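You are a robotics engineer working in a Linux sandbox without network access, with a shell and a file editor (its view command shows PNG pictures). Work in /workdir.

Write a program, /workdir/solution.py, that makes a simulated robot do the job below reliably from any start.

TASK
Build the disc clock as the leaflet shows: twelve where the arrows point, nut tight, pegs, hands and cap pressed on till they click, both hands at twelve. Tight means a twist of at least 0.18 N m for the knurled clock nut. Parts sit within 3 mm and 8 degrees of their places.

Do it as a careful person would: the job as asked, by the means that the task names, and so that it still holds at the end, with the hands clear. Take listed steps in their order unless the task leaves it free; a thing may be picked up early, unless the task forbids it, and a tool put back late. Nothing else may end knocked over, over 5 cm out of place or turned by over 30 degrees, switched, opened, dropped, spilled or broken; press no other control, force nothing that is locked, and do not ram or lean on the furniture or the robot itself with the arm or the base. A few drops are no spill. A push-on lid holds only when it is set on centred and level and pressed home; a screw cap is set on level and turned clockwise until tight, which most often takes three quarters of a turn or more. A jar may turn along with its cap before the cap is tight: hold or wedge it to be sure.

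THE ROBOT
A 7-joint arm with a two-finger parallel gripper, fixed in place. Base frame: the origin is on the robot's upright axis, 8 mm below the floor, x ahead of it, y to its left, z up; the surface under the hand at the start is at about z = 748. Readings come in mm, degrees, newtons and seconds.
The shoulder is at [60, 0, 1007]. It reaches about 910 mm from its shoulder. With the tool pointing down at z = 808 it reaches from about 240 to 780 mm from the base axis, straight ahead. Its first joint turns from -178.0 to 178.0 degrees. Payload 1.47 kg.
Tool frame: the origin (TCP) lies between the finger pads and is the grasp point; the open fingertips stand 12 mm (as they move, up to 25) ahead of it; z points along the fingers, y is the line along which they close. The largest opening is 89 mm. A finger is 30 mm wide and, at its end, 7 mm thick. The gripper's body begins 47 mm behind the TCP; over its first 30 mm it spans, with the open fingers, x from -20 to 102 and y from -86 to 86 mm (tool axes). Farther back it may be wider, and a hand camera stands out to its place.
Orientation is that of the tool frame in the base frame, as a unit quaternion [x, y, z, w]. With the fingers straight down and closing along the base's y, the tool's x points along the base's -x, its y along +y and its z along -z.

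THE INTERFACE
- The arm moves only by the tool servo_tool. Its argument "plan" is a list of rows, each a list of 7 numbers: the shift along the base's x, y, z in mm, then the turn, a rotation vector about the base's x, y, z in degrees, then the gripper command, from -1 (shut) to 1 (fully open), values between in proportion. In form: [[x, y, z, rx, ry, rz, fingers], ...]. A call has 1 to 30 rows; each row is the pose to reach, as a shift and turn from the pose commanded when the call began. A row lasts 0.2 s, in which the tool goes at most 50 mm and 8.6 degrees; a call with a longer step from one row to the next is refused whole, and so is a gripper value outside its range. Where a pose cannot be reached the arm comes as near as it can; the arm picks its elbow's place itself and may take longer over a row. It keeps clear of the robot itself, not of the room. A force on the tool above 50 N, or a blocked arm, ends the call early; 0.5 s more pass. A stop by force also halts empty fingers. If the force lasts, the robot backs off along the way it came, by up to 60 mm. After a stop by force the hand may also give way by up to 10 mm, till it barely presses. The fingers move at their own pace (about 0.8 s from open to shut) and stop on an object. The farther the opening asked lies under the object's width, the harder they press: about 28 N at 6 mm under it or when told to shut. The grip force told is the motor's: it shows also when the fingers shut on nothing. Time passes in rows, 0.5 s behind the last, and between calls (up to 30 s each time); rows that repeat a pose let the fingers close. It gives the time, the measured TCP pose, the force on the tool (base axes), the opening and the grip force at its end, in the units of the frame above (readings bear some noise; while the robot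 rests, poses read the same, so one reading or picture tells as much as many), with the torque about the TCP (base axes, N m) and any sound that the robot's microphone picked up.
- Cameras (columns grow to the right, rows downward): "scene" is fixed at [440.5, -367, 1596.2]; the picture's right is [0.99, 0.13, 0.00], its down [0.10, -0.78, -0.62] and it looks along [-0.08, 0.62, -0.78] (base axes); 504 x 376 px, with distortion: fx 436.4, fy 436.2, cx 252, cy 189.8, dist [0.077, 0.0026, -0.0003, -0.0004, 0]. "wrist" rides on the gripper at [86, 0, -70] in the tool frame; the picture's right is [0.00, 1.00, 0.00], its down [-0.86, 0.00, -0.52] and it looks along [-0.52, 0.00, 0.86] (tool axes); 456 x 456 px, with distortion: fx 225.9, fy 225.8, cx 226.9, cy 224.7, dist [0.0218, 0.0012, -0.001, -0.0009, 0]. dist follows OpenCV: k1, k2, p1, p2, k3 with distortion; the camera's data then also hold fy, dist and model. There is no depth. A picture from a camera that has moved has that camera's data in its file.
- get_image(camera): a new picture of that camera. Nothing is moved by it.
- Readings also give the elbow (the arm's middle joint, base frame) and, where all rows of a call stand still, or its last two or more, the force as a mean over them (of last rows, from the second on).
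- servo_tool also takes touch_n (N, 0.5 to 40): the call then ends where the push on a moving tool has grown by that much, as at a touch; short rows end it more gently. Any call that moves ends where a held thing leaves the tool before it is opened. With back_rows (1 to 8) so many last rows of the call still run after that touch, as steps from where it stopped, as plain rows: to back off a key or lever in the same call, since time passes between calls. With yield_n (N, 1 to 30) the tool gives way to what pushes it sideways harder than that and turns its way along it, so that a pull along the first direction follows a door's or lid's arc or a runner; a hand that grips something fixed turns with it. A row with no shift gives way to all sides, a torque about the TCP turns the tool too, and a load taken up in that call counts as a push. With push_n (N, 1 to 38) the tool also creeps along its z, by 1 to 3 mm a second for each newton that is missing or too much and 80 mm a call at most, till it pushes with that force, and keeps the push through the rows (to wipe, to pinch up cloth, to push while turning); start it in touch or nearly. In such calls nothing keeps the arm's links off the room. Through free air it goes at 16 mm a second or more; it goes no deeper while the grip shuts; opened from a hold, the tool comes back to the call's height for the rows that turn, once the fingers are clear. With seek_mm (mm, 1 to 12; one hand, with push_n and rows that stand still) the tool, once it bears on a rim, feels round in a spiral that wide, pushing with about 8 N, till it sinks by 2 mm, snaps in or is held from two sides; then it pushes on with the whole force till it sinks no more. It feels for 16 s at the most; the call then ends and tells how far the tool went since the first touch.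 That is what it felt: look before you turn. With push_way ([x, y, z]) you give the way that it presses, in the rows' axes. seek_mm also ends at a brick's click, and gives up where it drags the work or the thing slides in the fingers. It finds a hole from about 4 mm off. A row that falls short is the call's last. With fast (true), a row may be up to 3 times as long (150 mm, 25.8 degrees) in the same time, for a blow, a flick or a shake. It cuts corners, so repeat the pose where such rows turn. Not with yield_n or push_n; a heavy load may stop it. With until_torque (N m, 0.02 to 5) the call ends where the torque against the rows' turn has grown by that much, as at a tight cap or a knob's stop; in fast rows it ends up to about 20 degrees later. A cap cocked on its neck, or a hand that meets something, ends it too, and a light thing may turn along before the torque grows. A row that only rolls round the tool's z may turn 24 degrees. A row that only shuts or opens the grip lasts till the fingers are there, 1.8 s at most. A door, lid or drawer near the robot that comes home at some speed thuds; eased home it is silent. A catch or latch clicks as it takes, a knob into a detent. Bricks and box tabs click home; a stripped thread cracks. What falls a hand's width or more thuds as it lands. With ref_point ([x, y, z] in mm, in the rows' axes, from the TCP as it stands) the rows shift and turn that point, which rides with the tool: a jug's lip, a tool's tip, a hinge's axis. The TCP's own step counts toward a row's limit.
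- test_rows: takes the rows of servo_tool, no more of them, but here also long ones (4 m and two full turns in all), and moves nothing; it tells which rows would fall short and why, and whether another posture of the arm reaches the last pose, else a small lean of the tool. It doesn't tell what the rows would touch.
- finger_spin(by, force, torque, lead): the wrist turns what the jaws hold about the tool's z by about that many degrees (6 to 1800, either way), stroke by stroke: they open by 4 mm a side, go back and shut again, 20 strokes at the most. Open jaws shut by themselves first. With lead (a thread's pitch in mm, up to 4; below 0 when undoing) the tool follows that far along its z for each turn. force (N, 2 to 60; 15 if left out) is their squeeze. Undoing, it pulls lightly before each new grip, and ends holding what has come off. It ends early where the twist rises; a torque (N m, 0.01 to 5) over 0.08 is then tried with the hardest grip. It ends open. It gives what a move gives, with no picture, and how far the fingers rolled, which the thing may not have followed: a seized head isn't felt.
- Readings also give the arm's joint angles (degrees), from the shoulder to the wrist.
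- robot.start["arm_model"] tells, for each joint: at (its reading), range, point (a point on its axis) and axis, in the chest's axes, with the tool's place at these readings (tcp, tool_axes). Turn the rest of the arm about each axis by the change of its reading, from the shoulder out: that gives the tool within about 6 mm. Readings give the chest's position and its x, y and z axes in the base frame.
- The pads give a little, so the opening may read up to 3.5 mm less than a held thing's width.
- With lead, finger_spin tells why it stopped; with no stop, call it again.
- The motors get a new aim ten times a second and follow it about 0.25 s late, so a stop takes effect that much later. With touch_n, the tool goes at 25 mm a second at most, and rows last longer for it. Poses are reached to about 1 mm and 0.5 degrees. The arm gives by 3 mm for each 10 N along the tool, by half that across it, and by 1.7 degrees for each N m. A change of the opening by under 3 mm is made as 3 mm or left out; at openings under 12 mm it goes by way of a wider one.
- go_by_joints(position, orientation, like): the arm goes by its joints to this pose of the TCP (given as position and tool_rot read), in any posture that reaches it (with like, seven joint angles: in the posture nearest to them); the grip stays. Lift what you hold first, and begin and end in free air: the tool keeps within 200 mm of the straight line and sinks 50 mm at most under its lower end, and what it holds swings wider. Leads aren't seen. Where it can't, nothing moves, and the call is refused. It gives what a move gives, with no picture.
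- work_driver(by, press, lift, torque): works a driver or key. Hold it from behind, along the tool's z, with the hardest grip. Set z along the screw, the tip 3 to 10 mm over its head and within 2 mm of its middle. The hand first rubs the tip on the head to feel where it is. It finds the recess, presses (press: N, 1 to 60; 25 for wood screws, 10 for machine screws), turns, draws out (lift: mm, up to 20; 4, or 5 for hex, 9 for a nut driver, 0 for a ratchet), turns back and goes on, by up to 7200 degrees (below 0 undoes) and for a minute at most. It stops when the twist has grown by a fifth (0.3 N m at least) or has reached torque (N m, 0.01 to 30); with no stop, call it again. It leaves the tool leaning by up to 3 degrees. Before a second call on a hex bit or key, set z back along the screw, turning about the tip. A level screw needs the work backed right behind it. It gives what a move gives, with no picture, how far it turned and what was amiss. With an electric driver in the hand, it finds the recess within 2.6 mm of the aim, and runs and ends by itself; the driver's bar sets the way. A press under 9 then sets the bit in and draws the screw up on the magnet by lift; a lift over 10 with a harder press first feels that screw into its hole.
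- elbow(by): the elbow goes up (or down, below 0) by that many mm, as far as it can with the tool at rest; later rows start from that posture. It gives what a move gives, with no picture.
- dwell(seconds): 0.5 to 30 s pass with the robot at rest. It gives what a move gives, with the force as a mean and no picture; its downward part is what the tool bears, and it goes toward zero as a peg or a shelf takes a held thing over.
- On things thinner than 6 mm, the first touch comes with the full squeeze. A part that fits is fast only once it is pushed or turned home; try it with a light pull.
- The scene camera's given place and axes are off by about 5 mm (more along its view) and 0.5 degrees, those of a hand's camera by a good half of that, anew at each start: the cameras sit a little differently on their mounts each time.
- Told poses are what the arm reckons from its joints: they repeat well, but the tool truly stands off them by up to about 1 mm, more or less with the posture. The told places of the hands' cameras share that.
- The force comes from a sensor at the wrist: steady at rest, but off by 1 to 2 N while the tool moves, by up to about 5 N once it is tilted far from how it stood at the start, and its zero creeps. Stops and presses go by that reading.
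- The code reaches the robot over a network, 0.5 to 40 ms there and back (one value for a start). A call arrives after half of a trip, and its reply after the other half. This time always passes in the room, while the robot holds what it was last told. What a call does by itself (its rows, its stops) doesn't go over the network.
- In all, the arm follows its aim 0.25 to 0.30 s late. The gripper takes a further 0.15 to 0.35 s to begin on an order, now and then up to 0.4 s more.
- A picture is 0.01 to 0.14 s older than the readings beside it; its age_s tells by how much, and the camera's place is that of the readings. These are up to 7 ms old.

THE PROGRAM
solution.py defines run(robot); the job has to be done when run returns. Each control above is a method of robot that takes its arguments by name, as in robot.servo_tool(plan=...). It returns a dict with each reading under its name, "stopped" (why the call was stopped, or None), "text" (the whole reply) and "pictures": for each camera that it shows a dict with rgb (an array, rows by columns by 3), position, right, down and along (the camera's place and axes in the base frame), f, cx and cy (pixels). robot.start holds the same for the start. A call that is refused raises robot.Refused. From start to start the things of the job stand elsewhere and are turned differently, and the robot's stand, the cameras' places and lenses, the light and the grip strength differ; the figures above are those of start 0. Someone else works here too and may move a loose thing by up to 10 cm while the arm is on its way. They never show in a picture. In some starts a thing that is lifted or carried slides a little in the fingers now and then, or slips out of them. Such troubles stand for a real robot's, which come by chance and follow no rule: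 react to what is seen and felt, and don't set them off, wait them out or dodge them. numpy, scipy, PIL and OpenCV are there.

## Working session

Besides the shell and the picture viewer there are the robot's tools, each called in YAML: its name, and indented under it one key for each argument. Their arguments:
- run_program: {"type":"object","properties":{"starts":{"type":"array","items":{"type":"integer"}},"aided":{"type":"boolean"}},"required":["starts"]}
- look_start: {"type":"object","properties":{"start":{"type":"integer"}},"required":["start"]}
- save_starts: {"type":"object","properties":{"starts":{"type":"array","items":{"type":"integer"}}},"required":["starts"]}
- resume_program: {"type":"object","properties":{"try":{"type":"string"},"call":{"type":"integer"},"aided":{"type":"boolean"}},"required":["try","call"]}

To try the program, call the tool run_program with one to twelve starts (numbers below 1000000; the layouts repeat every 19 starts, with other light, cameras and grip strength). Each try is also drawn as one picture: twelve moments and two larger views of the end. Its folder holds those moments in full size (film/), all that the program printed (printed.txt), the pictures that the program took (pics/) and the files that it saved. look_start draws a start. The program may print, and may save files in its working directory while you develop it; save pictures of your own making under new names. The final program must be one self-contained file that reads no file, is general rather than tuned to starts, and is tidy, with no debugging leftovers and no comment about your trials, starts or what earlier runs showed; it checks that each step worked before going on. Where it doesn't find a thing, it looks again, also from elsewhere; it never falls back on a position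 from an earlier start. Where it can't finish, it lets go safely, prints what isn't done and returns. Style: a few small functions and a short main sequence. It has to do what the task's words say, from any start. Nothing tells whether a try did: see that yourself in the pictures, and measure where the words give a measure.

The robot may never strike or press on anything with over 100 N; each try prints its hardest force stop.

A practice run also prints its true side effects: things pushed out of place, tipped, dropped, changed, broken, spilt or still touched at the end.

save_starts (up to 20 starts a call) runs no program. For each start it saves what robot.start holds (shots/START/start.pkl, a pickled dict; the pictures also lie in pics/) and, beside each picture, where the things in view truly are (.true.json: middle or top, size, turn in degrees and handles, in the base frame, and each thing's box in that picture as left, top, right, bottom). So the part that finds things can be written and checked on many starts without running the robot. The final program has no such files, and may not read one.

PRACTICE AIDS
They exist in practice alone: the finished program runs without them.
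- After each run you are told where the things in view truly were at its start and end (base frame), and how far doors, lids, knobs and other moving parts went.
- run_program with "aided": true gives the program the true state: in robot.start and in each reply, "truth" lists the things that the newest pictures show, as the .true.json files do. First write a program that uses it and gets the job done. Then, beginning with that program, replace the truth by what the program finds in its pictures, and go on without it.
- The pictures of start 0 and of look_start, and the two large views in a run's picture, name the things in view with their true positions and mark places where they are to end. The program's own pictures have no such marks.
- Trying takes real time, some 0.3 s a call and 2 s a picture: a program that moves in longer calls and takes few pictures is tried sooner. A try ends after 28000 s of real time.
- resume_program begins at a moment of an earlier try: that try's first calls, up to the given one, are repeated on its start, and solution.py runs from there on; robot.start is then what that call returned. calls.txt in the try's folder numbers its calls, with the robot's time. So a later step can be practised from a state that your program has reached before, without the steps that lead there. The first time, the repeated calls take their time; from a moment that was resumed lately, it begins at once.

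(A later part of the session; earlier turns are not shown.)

```bash
cd /workdir && ls && cat T S L && ./T 046
```

```text
D
L
P
S
T
TF
cal0.pkl
cal0.py
cal1.py
data
dev
e1.py
e2.py
e3.py
e4.py
ed.py
kit.py
mk.py
mont.py
pics
runs
shots
solution.py
src
start0
sv.py
t1.py
t2.py
t3.py
t4.py
t_case.py
t_close.py
t_common.py
t_drop.py
t_ex.py
t_find.py
t_flip.py
t_fuzz.py
t_hole.py
t_k.py
t_leaf.py
t_lie.py
t_list.py
t_nudge.py
t_plan.py
t_reg.py
t_rel.py
t_rel2.py
t_res.py
t_scan.py
t_slide.py
t_stand.py
t_survey.py
tab.py
v
vt.py
#!/bin/bash
# T run : troubles per step
for d in $(ls -d runs/$1*); do echo -n "## ${d#runs/}: "; grep -E '^===|TROUBLE|^END|Error' $d/log.txt | sed "s/=== mount \[('\(...\)[^,]*, \([0-9]*\))\] call \([0-9]*\).*/\1\2@\3/; s/=== \([a-z_]*\).*/\1/; s/!!! TROUBLE the /!/; s/ call \([0-9]*\)$/#\1/" | grep -v 'found no way' | tr '\n' ' '; echo; done
#!/bin/bash
# S run from to : compact log excerpt
awk -v a=$2 -v b=$3 '/^#[0-9]+/{n=substr($1,2)+0} n>=a&&n<=b' runs/$1/log.txt | grep -v ' image$' | sed "s/{.like[^}]*}//; s/; the commanded.*//; s/ q \[[^]]*\]//; s/the force on the tool changed by as much as was asked/touch/; s/'//g; s/, push_way: \[[^]]*\]//; s/  */ /g" | cut -c1-${4:-170}
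#!/bin/bash
for d in $(ls -d runs/$1*); do echo "##### $d"; grep -v '^#' $d/log.txt | cut -c1-${2:-220}; tail -4 $d/printed.txt; done
## 046_start108: survey mount_face cen0@72 nut0@114 red12@176 red3@222 red6@263 red9@315 bro1@365 bro2@452 bro11@541 bro4@606 bro10@674 !brown peg is not where it was#686 bro5@725 bro7@767 !brown peg slipped out#782 bro8@852 hou0@896 min0@971 !minute hand does not go on#1023 cap0@1091 END call 1146 cpu 64 real 2587 
## 046_start109: survey mount_face cen0@72 nut0@118 red12@180 red3@264 red6@313 red9@362 !red peg is not where it was#395 !!! TROUBLE no red peg is to be seen#484 !!! TROUBLE no red peg is to be seen#627 !!! TROUBLE no red peg is to be seen#770 !!! TROUBLE no red peg is to be seen#913 !!! TROUBLE no red peg is to be seen#1056 !!! TROUBLE no red peg is to be seen#1199 !!! TROUBLE no red peg is to be seen#1342 END call 1344 cpu 322 real 2021 
## 046_start110: survey mount_face cen0@68 nut0@113 red12@175 red3@218 red6@259 red9@306 bro1@354 bro2@447 bro11@520 bro4@584 bro10@620 bro5@662 bro7@706 bro8@751 hou0@799 min0@899 cap0@949 END call 1005 cpu 52 real 2348 
## 046_start111: survey mount_face !red peg is not where it was#47 cen0@90 nut0@152 !nut is not down on its seat#214 !!! TROUBLE no nut is to be seen#307 !nut is not down on its seat#397 !!! TROUBLE no nut is to be seen#543 red12@633 red3@714 !red peg is not where it was#723 red6@819 red9@861 bro1@903 !brown peg did not stay in line with its seat#936 !brown peg did not click#987 !brown peg does not go on#1120 !brown peg did not click#1229 !brown peg did not click#1330 !brown peg did not click#1450 !brown peg did not click#1551 bro2@1691 bro11@1731 bro4@1773 bro10@1815 bro5@1856 bro7@1900 bro8@1941 !!! TROUBLE no brown peg is to be seen#2018 !!! TROUBLE no brown peg is to be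 seen#2107 !!! TROUBLE no brown peg is to be seen#2248 !!! TROUBLE no brown peg is to be seen#2389 !!! TROUBLE no brown peg is to be seen#2530 !!! TROUBLE no brown peg is to be seen#2671 !!! TROUBLE no brown peg is to be seen#2747 !!! TROUBLE no brown peg is to be seen#2888 END call 2890 cpu 649 real 4309 
## 046_start112: survey mount_face cen0@69 nut0@110 red12@172 red3@210 red6@251 red9@295 bro1@342 bro2@390 !brown peg did not stay in line with its seat#444 bro11@500 bro4@565 bro10@637 bro5@705 bro7@747 bro8@788 hou0@854 !hour hand slipped out#946 !hour hand slipped out#992 !hour hand cannot be taken where it lies#1070 !hour hand cannot be taken where it lies#1118 !hour hand cannot be taken where it lies#1131 !hour hand cannot be taken where it lies#1144 !hour hand cannot be taken where it lies#1168 !hour hand cannot be taken where it lies#1181 END call 1183 cpu 78 real 2362 
## 046_start113: survey mount_face cen0@72 !centre disc does not go on#121 !centre disc slipped out#126 nut0@245 red12@308 red3@395 red6@459 red9@542 bro1@584 bro2@647 bro11@738 bro4@802 bro10@866 bro5@958 bro7@1007 bro8@1050 hou0@1095 min0@1168 cap0@1219 END call 1274 cpu 98 real 2692 
## 046_start114: survey mount_face cen0@73 nut0@115 red12@177 !red peg is not where it was#225 red3@274 red6@313 red9@357 !red peg cannot be taken where it lies#378 !red peg cannot be taken where it lies#384 !red peg cannot be taken where it lies#390 !red peg cannot be taken where it lies#396 !red peg cannot be taken where it lies#402 !red peg cannot be taken where it lies#408 !red peg cannot be taken where it lies#414 !red peg cannot be taken where it lies#420 END call 422 cpu 60 real 972 
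## 046_start115: survey mount_face cen0@73 nut0@119 red12@209 red3@251 red6@291 red9@342 bro1@392 bro2@486 bro11@552 bro4@620 bro10@689 bro5@729 bro7@768 bro8@809 hou0@854 min0@910 !minute hand did not stay in line with its seat#959 cap0@997 !cap did not click#1046 END call 1076 cpu 54 real 2444 
## 046_start116: survey mount_face cen0@70 !centre disc slipped out#92 nut0@118 !nut is not where it was#151 !nut is not down on its seat#231 !nut is not down on its seat#255 !nut is not down on its seat#279 red12@303 red3@343 red6@381 red9@422 bro1@466 bro2@525 bro11@586 bro4@672 bro10@710 bro5@753 bro7@796 bro8@837 hou0@885 min0@935 cap0@984 END call 1038 cpu 70 real 2282 
## 046_start117: survey mount_face cen0@94 nut0@139 red12@201 red3@265 red6@303 red9@352 bro1@397 bro2@485 !brown peg is not where it was#496 bro11@557 !brown peg did not stay in line with its seat#613 bro4@700 bro10@797 !brown peg slipped out#813 bro5@914 bro7@964 bro8@1007 hou0@1053 min0@1084 !minute hand did not stay in line with its seat#1150 cap0@1186 END call 1263 cpu 79 real 2705 
## 046_start118: survey mount_face cen0@116 nut0@157 red12@219 red3@257 red6@295 red9@338 bro1@387 bro2@470 bro11@552 bro4@626 bro10@697 bro5@764 bro7@805 bro8@849 hou0@895 min0@944 cap0@994 END call 1050 cpu 60 real 2301 
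```

```bash
cd /workdir && cat src/70_steps.py
```

```text
# ---------------------------------------------------------------- the face

SEARCH = [(0, 0), (1, 0), (-1, 0), (0, 1), (0, -1)]


def scoop(face, tilt, depth, opening, lift):
    """The tool pose with the lower finger so deep under the face's rim, and the rim raised by lift."""
    return (face @ turned(z=FREE_SIDE) @ shifted(FACE.radius, 0, lift) @ turned(y=-90 - tilt)
            @ shifted(opening / 2, 0, depth - tip_of(opening)) @ turned(z=-90))


def measure_face(bench):
    views = bench.look_round(apply(bench.face.pose, FACE.height * UP + [0, 12, 0]), [(200, 25), (240, 25)])
    face, match = fit(DIAL, bench.face.pose, views, [10, 10, 8, 3, 3, 5], (12, 8, 5, 3, 2, 2))
    if match < 0.5:
        raise Trouble("the face is not where it was")
    bench.face.pose = toward_twelve(face, views)
    return bench.face.pose


def clear_the_way(bench):
    """Moves the parts aside that the face would cover or the level hand would touch."""
    reserved = [Part(WORK_ROOM, placed(frame, [*frame[:2, 3], bench.jig[2, 3]])) for frame in (bench.jig, bench.face.pose)]
    room = Relief(reserved, bench.jig[:3, 3])
    for _ in range(12):
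        in_the_way = [part for part in bench.loose if room.under(part.middle) > room.table + 1]
        if not in_the_way:
            return
        if not any(rearrange(bench, bench.examine(part), reserved) for part in in_the_way):
            raise Trouble(f"a {in_the_way[0].shape.name} lies in the face's way")


def draw_out(arm, face):
    """Draws the lower finger out from under the face."""
    away = pose(50 * (face @ turned(z=FREE_SIDE))[:3, 0]) @ arm.pose
    if arm.move(away, step=4):
        arm.move(away, step=4)


def lift_face(bench):
    """Slides a finger under the face's rim, levels the hand and shuts it; gives the face's pose in the hand."""
    arm, face = bench.arm, bench.face.pose
    outward = (face @ turned(z=FREE_SIDE))[:3, 0]
    bench.travel(pose(45 * outward) @ scoop(face, 31, 23, 34, -1.5), 34)
    if not arm.move(scoop(face, 31, 23, 34, -1.5), step=8, rest=2):
        arm.move(scoop(face, 30, 23, 34, 4), pose(-3 * outward) @ scoop(face, 10, 23, 20, 29), opening=[34, 20], step=4, rest=2)
        if abs(arm.grip(0) - FACE.height) < 4:
            arm.move(scoop(face, 0, 23, 15, 70), step=10, rest=2)
            return inv(scoop(face, 0, 23, 15, 0)) @ face
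        arm.move(scoop(face, 31, 23, 34, -1.5), opening=34, step=4, rest=2)
    draw_out(arm, face)
    raise Trouble("the fingers missed the face")


def release_face(bench, held, place):
    """Lets the face, which hangs just over its place, tip onto it."""
    arm = bench.arm
    lift, depth = (inv(place) @ arm.pose @ held)[2, 3], FACE.radius - norm(apply(inv(held), 25 * UP)[:2])
    arm.move(scoop(place, 3, depth, 20, lift), opening=20, rest=3)
    arm.move(scoop(place, 13, depth, 26, 13), opening=26, step=2, rest=1)
    draw_out(arm, place)
    bench.face.pose = place


def lower_face(bench, held, seat):
    """Brings the face down over the spindle, or else back to where it lay."""
    arm = bench.arm
    for x, y in SEARCH:
        aim = shifted(2 * x, 2 * y) @ seat
        for height in (64, 58):
            if arm.reading["width"] < FACE.height - 4:
                raise Trouble("the face slipped out")
            held = inv(arm.pose) @ fit(FACE, arm.pose @ held, [bench.look()], [8, 8, 1, 1, 1, 0], (12, 8, 5, 3, 2))[0]
            arm.move(shifted(z=height) @ aim @ inv(held), step=20, rest=3)
        arm.move(shifted(z=22) @ aim @ inv(held), step=2, rest=2, touch_n=4)
        if (inv(seat) @ arm.pose @ held)[2, 3] < 27:
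            return release_face(bench, held, aim)
        arm.move(shifted(z=64) @ aim @ inv(held), step=10, rest=2)
    arm.move(*[shifted(z=height) @ bench.face.pose @ inv(held) for height in (70, 27)], step=15, rest=2)
    release_face(bench, held, bench.face.pose)
    raise Trouble("the face does not go over the spindle")


def is_mounted(bench, seat):
    return (abs(step_between(seat, measure_face(bench))) < [4, 4, 2.5, 1.5, 1.5, 5]).all()


def mount_face(bench, attempt):
    seat = bench.jig @ shifted(z=JIG.height)
    clear_the_way(bench)
    if not is_mounted(bench, seat):
        lower_face(bench, lift_face(bench), seat)
        if not is_mounted(bench, seat):
            raise Trouble("the face does not sit on the movement")


# ---------------------------------------------------------------- the small parts

@dataclass
class Step:
    shape: Shape
    height: float       # of the seated part's foot over the face
    entry: float        # how far over its seat the part first meets the hole or the spindle
    started: float      # how near to its seat it has to be before it is let go
    force: float        # with which it is pushed there
    hour: int = 0       # of a peg


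def seat_of(bench, step):
    if step.hour:
        return bench.face.pose @ turned(z=-30 * step.hour) @ shifted(83, 0, FACE.height + step.height)
    axis = next((part for part in bench.built if part.shape is NUT), bench.face).middle
    return pose([*axis[:2], bench.face.pose[2, 3] + FACE.height + step.height], (0, 0, bearing(bench.face.pose[:, 0])))


def inspect_spindle(bench, step):
    """Finds the spindle's axis anew, as the movement has play in its jig; gives the step's part if it is on it."""
    seat = seat_of(bench, step)
    views = bench.look_round(bench.face.middle + 40 * UP)
    for nut in (part for part in bench.built if part.shape is NUT):
        nut.pose, _ = fit(NUT, nut.pose, views, [3, 3, 1, 0, 0, 0], visible=bench.relief([nut]).in_sight)
    guesses = [shifted(z=rise) @ seat @ pose(step.shape.middle, (roll, 0, 0)) @ pose(-step.shape.middle)
               for rise in (0, 5) for roll in (0, 180)[:1 + bool(step.shape.length)]]
    part = Part(step.shape, *best_fit(step.shape, guesses, views, [1, 1, 4, *[5 * bool(step.shape.length)] * 2, 15], (10, 6, 4, 3, 2)))
    if part.match < 0.38 or part.pose[2, 3] < seat[2, 3] - 2.5:
        return None
    bench.loose = [part] + [other for other in bench.loose if other.shape is not step.shape]
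    return part


def choose(bench, shape, seat, attempt):
    """The loose part of that kind to take next: one on the face, then those that lie, then the nearest."""
    for wide in (False, True, None):
        parts = [part for part in bench.loose if part.shape is shape]
        parts = [part for part in parts if apart(part.middle, bench.face.middle) < FACE.radius] or parts
        if parts:
            parts.sort(key=lambda part: (tilt_of(part.pose) < UPRIGHT, apart(part.middle, seat[:3, 3])))
            return parts[attempt // 2 % len(parts)]
        if wide is not None:
            bench.scan(wide)
    raise Trouble(f"no {shape.name} is to be seen")


def is_within(part, seat, height):
    """Whether the part stands no more than so high over its seat, in line with it."""
    if part is None:
        return False
    off = inv(seat) @ part.pose
    return norm(off[:2, 3]) < 3 and off[2, 3] < height and tilt_of(off) < 20 and not (part.shape.length and abs(bearing(off[:, 0])) > 4)


def find_hole(bench, view, seat):
    """A peg's seat as the picture shows it. The clock turns a little in its jig as the pegs go in."""
    hole, match = fit(HOLE, shifted(z=6) @ seat, [view], [3, 3, 0, 0, 0, 0], (12, 8, 5, 3, 2))
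    if match < 0.5:
        return seat
    turn = bearing(hole[:3, 3] - bench.face.middle) - bearing(seat[:3, 3] - bench.face.middle)
    bench.face.pose = spun(bench.face.pose, 0, 0, wrapped(turn))
    return shifted(z=-6) @ hole


def insert(bench, step, seat):
    """Starts the held part into its hole or down the spindle, and lets it go."""
    arm, held = bench.arm, bench.held
    bench.travel(shifted(z=step.entry + 20) @ seat @ inv(held.pose))
    view = bench.look()
    if step.hour:
        seat = find_hole(bench, view, seat)
    seen, match = fit(held.shape, arm.pose @ held.pose, [view], [3, 0.1, 0.1, 0, 0, 2], (12, 8, 5, 3, 2), axes=arm.pose)
    if match > 0.4 and apart(seen[:3, 3], (arm.pose @ held.pose)[:3, 3]) > 2.5:
        held.pose = inv(arm.pose) @ seen
    height = step.entry + 6
    for x, y in SEARCH:
        aim = shifted(x, y) @ seat @ inv(held.pose)
        bench.expect_free(arm.move(shifted(z=height) @ aim, step=6, rest=3))
        deepest = arm.slide_down(shifted(z=1) @ aim, step.force) if step.force else arm.touch_down(shifted(z=1) @ aim)
        bench.expect_free(None)
        if (deepest @ held.pose)[2, 3] < seat[2, 3] + step.started or arm.clicked:
            return let_go(bench)
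        arm.move(shifted(z=4) @ arm.pose, rest=1)
        height = (arm.pose @ held.pose)[2, 3] - seat[2, 3]
    raise Trouble(f"the {held.shape.name} does not go on")


def tighten(bench, nut, seat):
    arm = bench.arm
    tool = placed(pointing(arm.outward(nut.middle)), [*nut.middle[:2], seat[2, 3] + tip_of(26) + 3.5])
    for _ in range(5):
        bench.travel(shifted(z=8) @ tool, 36)
        arm.move(tool, step=4)
        arm.call("finger_spin", by=900, force=15, torque=0.25, lead=0.75)
        if "torque asked" in arm.reading["text"]:
            return
    raise Trouble("the nut does not get tight")


def press(bench, part, limit):
    """Presses a part home with the fingertips, which stand astride the spindle where that sticks out."""
    arm, opening = bench.arm, 9 if part.shape.length else 0
    tool = placed(pointing(arm.outward(part.middle)), part.pose[:3, 3] + (part.shape.height + tip_of(opening)) * UP)
    bench.travel(shifted(z=6) @ tool, opening)
    arm.move(shifted(z=-3) @ tool, step=1, touch_n=2)
    arm.press_down(limit)
    if opening:
        arm.grip(20)
    if not arm.clicked:
        raise Trouble(f"the {part.shape.name} did not click")


def fetch(bench, part, seat):
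    """Takes the part upright, once it has been stood up or moved as needed; gives the seat, turned to suit the grip."""
    for _ in range(5):
        if tilt_of(part.pose) < UPRIGHT:
            part.pose, relief = pose(part.middle - part.shape.middle, (0, 0, bearing(part.pose[:, 0]))), bench.relief([part])
            for grasp in grasps(bench, part, True, (0, 6, 12)):
                place = way_down(bench, relief, part, grasp, [shifted(z=1) @ seat], not part.shape.length)
                if place is not None:
                    pick(bench, part, grasp)
                    return shifted(z=-1) @ place
        part = improve(bench, part)
    raise Trouble(f"the {part.shape.name} cannot be set upright")


def mount(bench, attempt, step):
    part = None if step.hour else inspect_spindle(bench, step)
    arm, seat = bench.arm, seat_of(bench, step)
    part = part or bench.examine(choose(bench, step.shape, seat, attempt))
    anew = not is_within(part, seat, step.started + 4) or attempt % 3 == 2 and not arm.clicked and step.shape is not NUT
    if anew:
        part = insert(bench, step, fetch(bench, part, seat))
        if not arm.clicked:
            part = bench.examine(part) if step.hour else inspect_spindle(bench, step)
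            if not is_within(part, seat_of(bench, step), step.started + 4):
                raise Trouble(f"the {step.shape.name} did not stay in line with its seat")
    if step.shape is NUT:
        tighten(bench, part, seat)
        part = inspect_spindle(bench, step)
    if step.shape in (DISC, NUT):
        measure_face(bench)
        if not is_within(part, seat_of(bench, step), 2):
            raise Trouble(f"the {step.shape.name} is not down on its seat")
    elif not arm.clicked:
        press(bench, part, 22 if anew else 34)
    bench.loose.remove(part)
    bench.built.append(Part(step.shape, seat_of(bench, step)))
    arm.clicked = False


STEPS = ([Step(DISC, 0, 35, 2, 4), Step(NUT, 6, 29, 7, 3)]
         + [Step(RED_PEG, -6, 8, 10, 0, hour) for hour in (12, 3, 6, 9)]
         + [Step(BROWN_PEG, -6, 8, 10, 0, hour) for hour in (1, 2, 11, 4, 10, 5, 7, 8)]
         + [Step(HOUR_HAND, 15, 20, 5.5, 10), Step(MINUTE_HAND, 22.5, 12.5, 7, 10), Step(CAP, 30, 5, 3, 10)])


# ---------------------------------------------------------------- the job

def put_aside(bench):
    if bench.held:
        part = Part(bench.held.shape, bench.arm.pose @ bench.held.pose)
        grasp = Grasp(bench.arm.pose, round(bench.arm.reading["width"]), 0, 0)
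        hanging = Part(part.shape, pointing(0) @ bench.held.pose)
        places = [pose(spot - way.lowest) @ way.pose for way in (part, hanging) for spot in free_spots(bench, part)]
        place = way_down(bench, bench.relief(), part, grasp, places, drop=13)
        if place is None:
            raise Trouble(f"there is no room to put the {part.shape.name} down")
        set_down(bench, place)


def persist(action, bench, *arguments, tries=8):
    """Tries a step till it works; between the tries it empties the hand and looks for parts that went astray."""
    for attempt in range(tries):
        try:
            put_aside(bench)
            if attempt and action is not survey and len(bench.loose + bench.built) != len(STEPS):
                bench.scan(wide=attempt > 1)
            return action(bench, attempt, *arguments)
        except Trouble:
            if attempt == tries - 1:
                raise


def check_clock(bench):
    views = bench.look_round(bench.face.middle + 45 * UP, [(200, 25), (240, 25)])
    for step, part in zip(STEPS[2:], bench.built[2:]):
        seen, match = fit(part.shape, part.pose, views, [3, 3, 3, 0, 0, 10], (8, 5, 3, 2), visible=bench.relief([part]).in_sight)
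        if match > 0.4 and not is_within(Part(part.shape, seen), seat_of(bench, step), 3):
            print(f"The {part.shape.name} looks out of place.")


def build(bench):
    persist(survey, bench, tries=4)
    persist(mount_face, bench, tries=4)
    for step in STEPS:
        persist(mount, bench, step)
    check_clock(bench)


def give_up(bench, trouble):
    left = [step.shape.name for step in STEPS[len(bench.built):]]
    print(f"Stopped, as {trouble}. Not mounted: {', '.join(left)}.")
    with suppress(Trouble):
        put_aside(bench)
    with suppress(Trouble):
        bench.arm.grip(min(bench.arm.reading["width"] + 8, WIDEST))
        bench.arm.move(shifted(z=80) @ bench.arm.pose, step=10)


def run(robot):
    bench = Bench(robot)
    try:
        build(bench)
    except Trouble as trouble:
        give_up(bench, trouble)
```

```bash
cd /workdir && cat src/40_arm.py src/50_bench.py
```

```text
# ---------------------------------------------------------------- the arm

WIDEST = 89
AIM_STEPS = np.array([1, 1, 1, 0.5, 0.5, 0.5])      # the arm takes its aim in such steps


def tip_of(opening):
    """How far the fingertips stand ahead of the TCP."""
    return np.sqrt(55 ** 2 - (opening / 2 - 9) ** 2) - 30


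def pointing(yaw, lean=0):
    """Fingers down, the camera on the side given by yaw; lean swings the fingers toward that side."""
    return turned(z=yaw) @ turned(y=-lean) @ turned(x=180)


class Arm:
    def __init__(self, robot):
        self.robot, self.reading, self.opening, self.clicked = robot, robot.start, WIDEST, False
        self.model = {key: np.array(value) for key, value in robot.start["arm_model"].items()}
        points = np.vstack([self.model["point"], self.model["tcp"]]) + robot.start["chest position"]
        self.shoulder, self.links = points[0], np.diff(points, axis=0)

    @property
    def pose(self):
        return pose(self.reading["position"], Rotation.from_quat(self.reading["tool_rot"]).as_rotvec(degrees=True))

    @property
    def joints(self):
        return np.array(self.reading["joint angles"])

    def chain(self, joints):
        """The joints' places and axes, and the tool's pose."""
        turn, points, axes = np.eye(3), [self.shoulder], []
        for axis, link, angle in zip(self.model["axis"], self.links, np.radians(joints - self.model["at"])):
            axes.append(turn @ axis)
            turn = turn @ cv2.Rodrigues(axis * angle)[0]
            points.append(points[-1] + turn @ link)
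        tool = pose(points.pop())
        tool[:3, :3] = turn @ self.model["tool_axes"].T
        return np.array(points), np.array(axes), tool

    def solve(self, target, joints, margin=15):
        """A posture near the given one, and with the same third joint, that reaches the target; or None."""
        low, high = (self.model["range"] + [margin, -margin]).T
        high[3] += 9        # the elbow has to fold nearly as far as it can
        errors = []
        while len(errors) < 6 or errors[-1] < 0.9 * errors[-3]:
            points, axes, tool = self.chain(joints)
            error = np.r_[(target - tool)[:3, 3] / 300, cv2.Rodrigues(target[:3, :3] @ tool[:3, :3].T)[0][:, 0]]
            errors.append(norm(error))
            if errors[-1] < 0.002:
                return joints
            slopes = np.vstack([np.cross(axes, tool[:3, 3] - points).T / 300, axes.T]) * (np.arange(7) != 2)
            step = np.degrees(slopes.T @ np.linalg.solve(slopes @ slopes.T + 0.001 * np.eye(6), error))
            joints = np.clip(joints + step / max(1, abs(step).max() / 30), low, high)
        return None

    def posture(self, target):
        """A handy posture that reaches the target, or None. A level hand needs the wrist, or the elbow too, turned out."""
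        outward = self.outward(apply(target, -250 * UP))
        across = np.sin(np.radians(bearing(target[:, 2]) - outward)) * norm(target[:2, 2])
        for elbow in (0, 30, 50)[:3 if abs(across) > 0.5 else 1]:
            elbow = elbow * np.sign(across) + 1.4 * (outward - np.clip(outward, -95, 95))
            guess = np.array([outward - elbow, 35, elbow, 115, 80 * across, 50 + 40 * abs(across), 0])
            rest = inv(self.chain(guess)[2]) @ target
            guess[6] = np.clip(bearing([rest[0, 0] + rest[1, 1], rest[1, 0] - rest[0, 1]]), -150, 150)
            joints = self.solve(target, guess)
            if joints is not None and (abs(joints[[0, 4, 5]]) < [109, 115, 122]).all():
                return joints
        return None

    def outward(self, point):
        return bearing(point - self.shoulder)

    def call(self, control, **arguments):
        try:
            self.reading = getattr(self.robot, control)(**arguments)
        except self.robot.Refused as refusal:
            raise Trouble(f"the arm refused a move: {refusal}") from refusal
        self.clicked |= "heard: snap" in self.reading["text"]
        return self.reading["stopped"]

    def move(self, *targets, opening=None, step=40, rest=0, **options):
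        """Goes straight through the targets, the jaws along to the opening (or one for each); tells why it stopped."""
        start = self.pose
        path = [(start, self.opening)]
        for target, width in zip(targets, np.broadcast_to(self.opening if opening is None else opening, len(targets))):
            origin, before = path[-1]
            way = step_between(origin, target)
            count = int(max(norm(way[:3]) / step, norm(way[3:]) / 7)) + 1
            path += [(pose(way[:3] * share) @ spun(origin, *way[3:] * share), before + (width - before) * share)
                     for share in np.arange(1, count + 1) / count]
        plan = np.array([[*step_between(start, target), 2 * width / WIDEST - 1] for target, width in path[1:] + path[-1:] * rest])
        plan[:, :6] = np.round(plan[:, :6] / AIM_STEPS) * AIM_STEPS
        self.opening, stopped = path[-1][1], None
        while len(plan) and not stopped:
            stopped = self.call("servo_tool", plan=plan[:30].tolist(), **options)
            plan = plan[30:] - np.r_[plan[:30][-1, :6], 0]
        return stopped

    def jump(self, target, joints, splits=3):
        """Goes by the joints; a way that is refused is taken in halves."""
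        try:
            return self.call("go_by_joints", position=target[:3, 3].tolist(), like=joints.tolist(),
                             orientation=Rotation.from_matrix(target[:3, :3]).as_quat().tolist())
        except Trouble:
            if not splits:
                return self.move(target, step=25, rest=3)
        midway = (self.joints + joints) / 2
        return self.jump(self.chain(midway)[2], midway, splits - 1) or self.jump(target, joints, splits - 1)

    def hop(self, target, joints, stride):
        """Goes by the joints, a stride at a time: over a long way the arm would choose a course of its own."""
        count = int(2 * norm((self.chain((self.joints + joints) / 2)[2] - target)[:3, 3]) / stride) + 1
        for posture in np.linspace(self.joints, joints, count + 1)[1:-1]:
            stopped = self.jump(self.chain(posture)[2], posture)
            if stopped:
                return stopped
        return self.jump(target, joints)

    def grip(self, opening):
        self.move(self.pose, opening=opening, rest=2)
        return self.reading["width"]

    def touch_down(self, target):
        """Lowers a held peg till it bears just lightly: let go in the air or under strain, it springs off its hole."""
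        idle = np.array(self.reading["wrist_force"])
        self.move(target, step=0.5, rest=1, touch_n=2)
        for _ in range(8):
            *sideways, load = self.reading["wrist_force"] - idle
            if self.clicked or norm(sideways) < 1.1 and 0.55 < load < 1.35:
                break
            if norm(sideways) < 1.1 and load < 2:
                self.move(shifted(z=np.sign(load - 1)) @ self.pose, rest=2)
            else:
                self.move(shifted(z=4) @ self.pose, rest=2)
                self.move(target, step=0.5, rest=1, touch_n=2)
        return self.pose

    def slide_down(self, target, force):
        """Pushes a held part down while it finds its own way, then eases off; gives the deepest pose."""
        self.move(target, step=1.5, rest=1, touch_n=3)
        self.move(self.pose, rest=6, push_n=force, push_way=[0, 0, -1], yield_n=1)
        deepest = self.pose
        self.move(self.pose, rest=6, push_n=1, push_way=[0, 0, -1], yield_n=1)
        return deepest

    def press_down(self, limit):
        """Presses harder and harder till something clicks or swerves. The arm gives outward, so its aim slants inward."""
        start = self.pose[:3, 3]
        way = apply(turned(z=self.outward(start)) @ turned(y=17), -UP).tolist()
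        for force in range(4, limit + 1, 3):
            stopped = self.move(self.pose, rest=5, push_n=force, push_way=way)
            if stopped or self.clicked or apart(self.pose[:3, 3], start) > 3.5:
                break
        self.move(self.pose, rest=8, push_n=1, push_way=way)


@lru_cache(maxsize=None)
def gripper(inner, outer, margin):
    """Points on the gripper, a margin off its sides, while the jaws go between two openings."""
    tip, near, far, points = tip_of(inner), inner / 2, outer / 2, []
    for back, front, inside, outside, low, high, pitch in (
            (-15, 15, near, far + 7, tip - 12, tip, 2), (-15, 15, near, far + 13, tip - 39, tip - 12, 3.5),
            (-16, 16, near, far + 32, tip - 55, tip - 39, 6), (-16, 16, 0, far + 42, tip - 63, tip - 55, 8),
            (-16, 16, 0, min(far + 50, 88), -80, tip - 63, 8),
            (-24, 24, 0, 52, -77, -47, 8), (-38, 38, 0, 52, -150, -77, 12), (-57, -33, 0, 18, -122, -81, 8),
            (25, 107, 0, 15, -102, -60, 8), (-44, 44, 0, 56, -380, -150, 20)):
        least, most = np.array([[back - margin, inside, low], [front + margin, outside + margin, high]])
        box = lattice(*[np.linspace(start, end, int((end - start) / pitch) + 2) for start, end in zip(least, most)])
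        skin = box[((box == least) | (box == most)).any(1)]
        points += [skin, skin * [1, -1, 1]]
    return np.vstack(points)


def viewpoint(point, attitude, distance, slant):
    """The tool pose from which the camera sees the point so far off, at that slant to the fingers."""
    sight = distance * np.array([-np.sin(np.radians(slant)), 0, np.cos(np.radians(slant))])
    return placed(attitude, point) @ pose(-sight - [86, 0, -70])


class Bench:
    """The arm, and what is known of the things round it."""

    def __init__(self, robot):
        self.arm, self.camera = Arm(robot), Camera(np.eye(4), np.array([0.13, 0.25]))
        self.jig = pose(self.arm.shoulder + [340, 50, -260])    # the middle of the reach, until the jig is found
        self.fixtures, self.loose, self.built = [], [], []
        self.face = self.held = self.held_width = None          # a held part's pose is in the tool frame

    def relief(self, without=()):
        things = [self.face, *self.fixtures, *self.loose, *self.built]
        return Relief([thing for thing in things if thing and thing not in without], self.jig[:3, 3])

    def reaches(self, tool):
        return self.arm.posture(tool) is not None

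    def body(self, *openings):
        """Points on the hand, with what it holds."""
        hand = gripper(min(openings), max(openings), 10)
        return np.vstack([hand, apply(self.held.pose, self.held.shape.points)]) if self.held else hand

    def route(self, target, before, after):
        """The lowest way to a pose that passes over everything: how far to rise, the postures, how far to come down."""
        def is_free(postures, body):
            return all(relief.gap(apply(arm.chain(joints)[2], body)) > 10 for joints in postures)

        arm, relief, posture = self.arm, self.relief(), self.arm.posture(target)
        if posture is None:
            raise Trouble("a pose is out of reach")
        ends = [[(lift, arm.solve(shifted(z=lift) @ end, joints, margin)) for lift in (0, 25, 50, 80, 120, 170, 240, 320)]
                for end, joints, margin in ((arm.pose, arm.joints, -15), (target, posture, 10))]
        ends = sorted(product(*ends), key=lambda pair: pair[0][0] + pair[1][0])
        drawn_in = [np.r_[joints[0], -10, 0, 130, 0, 55, joints[6]] for joints in (arm.joints, posture)]
        for detour, ((rise, first), (fall, last)) in product(([], drawn_in), ends):
            postures = [first, *detour, last]
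            if (first is not None and last is not None and is_free([first], self.body(before, after))
                    and is_free(np.vstack(np.linspace(postures[:-1], postures[1:], 40)), self.body(after))):
                return rise, postures[1:], fall
        raise Trouble("there is no free way")

    def travel(self, target, opening=None):
        """Goes to a pose; with a part in the hand, in short hops, so that it is not flung far if it slips out."""
        arm, width, stride = self.arm, round(self.arm.reading["width"]), 55 if self.held else 330
        rise, (*detour, last), fall = self.route(target, width, width if opening is None else opening)
        if rise:
            self.expect_free(arm.move(shifted(z=rise) @ arm.pose, step=20))
        if opening not in (None, arm.opening):
            arm.grip(opening)
        for joints in detour:
            self.expect_free(arm.hop(arm.chain(joints)[2], joints, stride))
        self.expect_free(arm.hop(shifted(z=fall) @ target, last, stride))
        if fall:
            self.expect_free(arm.move(target, step=20, rest=2))

    def expect_free(self, stopped):
        """Checks a move. When a part slips out, the fingers may shut on the spindle, so they open again at once."""
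        if self.held and (self.arm.reading["width"] < 0.65 * self.held_width or "left the tool" in (stopped or "")):
            name, self.held = self.held.shape.name, None
            self.arm.grip(self.held_width + 8)
            raise Trouble(f"the {name} slipped out")
        if stopped and "left the tool" not in stopped:
            raise Trouble(stopped)

    def look(self):
        """A picture from where the hand is, with the fingers blanked out."""
        half, tip = self.arm.reading["width"] / 2, tip_of(self.arm.reading["width"])
        finger = np.vstack([lattice([-16, 16], [half, half + 7], tip), lattice([-16, 16], [half, half + 45], -45)])
        hidden = [finger, finger * [1, -1, 1], lattice([-20, 24], [-60, 60], [-47, -70])]
        picture = self.arm.robot.get_image(camera="wrist")["pictures"]["wrist"]
        return View(self.camera, picture, [apply(self.arm.pose, piece) for piece in hidden])

    def look_from(self, tools):
        views = []
        for tool in tools:
            self.travel(tool, WIDEST)
            views.append(self.look())
        return views

    def vantage(self, relief, point, side, sights):
        """The first free pose in reach that shows the point from that side of the arm, or None."""
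        outward = self.arm.outward(point)
        for (distance, slant), lean in product(sights, (0, 12, 24)):
            tool = viewpoint(point, pointing(outward, lean) @ turned(z=-side), distance, slant)
            if (relief.gap(apply(tool, gripper(WIDEST, WIDEST, 10))) > 13
                    and relief.in_sight(point, apply(tool, [86, 0, -70])) and self.reaches(tool)):
                return tool
        return None

    def look_round(self, point, sights=((160, 42), (190, 38), (230, 30))):
        """Close pictures of a point from three sides."""
        relief = self.relief()
        point = np.r_[point[:2], max(relief.under(point), point[2])]
        tools = {side: self.vantage(relief, point, side, sights) for side in range(-140, 141, 20)}
        sides = [side for side, tool in tools.items() if tool is not None]
        if len(sides) < 3:
            raise Trouble("a place cannot be seen")
        trio = max(combinations(sides, 3), key=lambda trio: min(np.diff([*trio, trio[0] + 360]).min(), 100)
                   - sum(abs(side) / 100 + tools[side][2, 3] / 5 for side in trio))
        return self.look_from([tools[side] for side in trio[::-1 if self.arm.joints[6] < 0 else 1]])

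    def take_stock(self, views, centre, half):
        """Replaces what was known of the loose parts round a place by what the pictures show."""
        found = list(find_parts(views, self.relief(self.loose), centre, half, self.fixtures + self.built))
        self.loose = found + [part for part in self.loose if apart(part.middle, centre) > half - 5
                              and all(apart(part.middle, other.middle) > 8 for other in found)]

    def scan(self, wide=False):
        """Looks over the table for loose parts."""
        relief = self.relief()
        spots = lattice([-150, -20, 110], range(-440, 300, 145), 0) if wide else lattice([-110, 70], [0, -190, -380], 0)
        spots = [np.r_[spot[:2], relief.under(spot)] for spot in apply(self.jig, spots)]
        tools = [self.vantage(relief, spot, 0, [(230, 15), (260, 25)]) for spot in spots]
        self.take_stock(self.look_from([tool for tool in tools if tool is not None]), np.mean(spots, 0), 520 if wide else 380)
        if wide:
            self.peek()

    def is_covered(self, part):
        return apart(part.middle, self.face.middle) < FACE.radius + 2 and part.middle[2] < self.face.pose[2, 3]

    def peek(self):
        """Looks under the face's rim, from all round."""
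        relief, middle = self.relief(), self.face.middle
        spots = circle(FACE.radius + 4, relief.table + 7, 12) + middle * [1, 1, 0]
        sides = [np.clip(wrapped(bearing(spot - middle) - self.arm.outward(spot)), -150, 150) for spot in spots]
        tools = [self.vantage(relief, spots[k], sides[k], [(170, 50), (200, 46), (230, 44)]) for k in np.argsort(sides)]
        views = self.look_from([tool for tool in tools if tool is not None])
        for view in views:
            view.blank(apply(self.face.pose, lathe((FACE.radius + 1, -1), (FACE.radius + 1, FACE.height))))
        self.loose = [part for part in self.loose if not self.is_covered(part)]
        self.loose += find_parts(views, Relief(self.fixtures, self.jig[:3, 3]), middle, 115, self.fixtures + self.loose)

    def examine(self, part):
        """Takes a close look at a loose part and its neighbours; gives the part as it is now."""
        if self.is_covered(part):
            self.peek()
        else:
            self.take_stock(self.look_round(apply(part.pose, part.shape.middle + [part.shape.length / 4, 0, 0])), part.middle, 45)
        found = [other for other in self.loose if other.shape is part.shape and apart(other.middle, part.middle) < 22]
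        if not found:
            raise Trouble(f"the {part.shape.name} is not where it was")
        return min(found, key=lambda other: apart(other.middle, part.middle))


# ---------------------------------------------------------------- finding the kit

def find_face(bench, views):
    """Finds the face, and from its ring of holes the camera's true seat and the colour of the wood."""
    guesses = [best_fit(DIAL, [pose(middle, (0, 0, yaw)) for yaw in (0, 10, 20)], [view], [20, 20, 30, 0, 0, 10], (8, 6, 4, 3, 2))
               for middle, sides, _, view in wooden_things(views, bench.jig[:3, 3] + 20 * UP) if abs(sides - 205).max() < 30]
    face, match = max(guesses, key=lambda guess: guess[1], default=(None, 0))
    if match < 0.3:
        raise Trouble("the face is not in sight")
    middle, outward = apply(face, FACE.height * UP), bench.arm.outward(face[:3, 3])
    close = bench.look_from(filter(bench.reaches, [
        viewpoint(middle, pointing(outward + side, lean), 215, 20)
        for side, lean in ((-120, 0), (-40, 0), (40, 0), (120, 0), (90, 30), (0, -15), (0, 40))]))
    face, match = fit(DIAL, face, close + views, [20, 20, 30, 0, 0, 10], (12, 10, 8, 5, 3, 2, 2), calibrate=True)
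    if match < 0.6:
        raise Trouble("the pictures of the face do not agree")
    patch = apply(face, lattice(range(-60, 61, 3), range(-60, 61, 3), FACE.height))
    bench.camera.wood = np.median([np.median(sample(view.chroma, view.pixels(patch)), 0) for view in close], 0)
    for view in views:
        view.maps.clear()
    return toward_twelve(face, close)


def find_leaflet(views, jig):
    """The leaflet's foot is the straight line behind the kit where the table gives way to something brighter."""
    lines = []
    for frame in (jig @ shifted(230) @ turned(z=yaw) for yaw in range(-36, 37)):
        grid = apply(frame, lattice(range(-150, 150, 3), range(-450, 450, 10), 0).reshape(90, -1, 3))
        shades = np.array([sample(view.shade, pixels) * (sample(view.open, pixels) > 0.99)
                           for view in views for pixels in [view.pixels(grid)]])
        seen = np.minimum(shades[..., 3:], shades[..., :-3]) > 0
        rise = (np.clip(shades[..., 3:] - shades[..., :-3], -0.4, 0.4) * seen).sum(0)
        score = ndimage.uniform_filter1d((rise + 0.01) / (seen.sum(0) + 0.1), 42, axis=0, mode="constant")
        lines.append((score.max(), placed(frame, grid[:, 1:-2].reshape(-1, 3)[score.argmax()])))
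    return max(lines, key=lambda line: line[0])[1]


def find_fixtures(bench, views, table):
    """Finds jig, peg board and tray, and turns the jig's frame the way its arrows point."""
    things = list(wooden_things(views, np.r_[bench.jig[:2, 3], table + 12]))
    for shape in (JIG, PEG_BOARD, TRAY):
        guesses = [pose([*middle[:2], table], (0, 0, yaw)) for middle, sides, yaw, _ in things
                   if abs(sides - np.ptp(shape.corners, axis=0)[:2]).max() < 28]
        where, match = best_fit(shape, guesses, views, [20, 20, 0, 0, 0, 10], (8, 5, 3, 2))
        if match < 0.3:
            raise Trouble(f"the {shape.name} is not in sight")
        bench.fixtures.append(Part(shape, where))
    jig, board, tray = bench.fixtures
    bench.jig = jig.pose
    bench.fixtures.append(Part(MOVEMENT, jig.pose))
    close = bench.look_from([viewpoint(apply(part.pose, 30 * UP), pointing(bench.arm.outward(part.middle) + side, lean), 200, 22)
                             for part, side, lean in ((jig, -80, 0), (jig, 80, 0), (board, 0, 12), (tray, 0, 24))])
    for part in (jig, board, tray):
        part.pose, _ = fit(part.shape, part.pose, close, [5, 5, 2, 0, 0, 3])
    arrows, match = best_fit(ARROWS, [jig.pose @ turned(z=yaw) for yaw in (0, 90, 180, 270)], close[:2], [3, 3, 3, 0, 0, 2], (5, 3, 2, 2))
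    if match < 0.4:
        raise Trouble("the arrows cannot be made out")
    bench.jig = placed(arrows, [*jig.pose[:2, 3], table])
    posts = tray.pose @ turned(z=180 * (tray.pose[:, 0] @ arrows[:, 0] < 0))
    bench.fixtures += [Part(POSTS, posts), Part(RAILS, bench.face.pose @ shifted(z=-RAILS.height)),
                       Part(LEAFLET, find_leaflet(views + close, bench.jig)), Part(KEEP_OUT, bench.jig)]


def survey(bench, attempt):
    bench.fixtures, bench.face, bench.camera.mount = [], None, np.eye(4)
    views = bench.look_from([pose(bench.arm.shoulder, (0, 0, yaw + 12 * attempt * (-1) ** attempt)) @ shifted(360, 0, 125)
                             @ pointing(0, 25) for yaw in (-25, 15, 55)])
    bench.face = Part(FACE, find_face(bench, views))
    find_fixtures(bench, views, bench.face.pose[2, 3] - RAILS.height)
    bench.scan()
```

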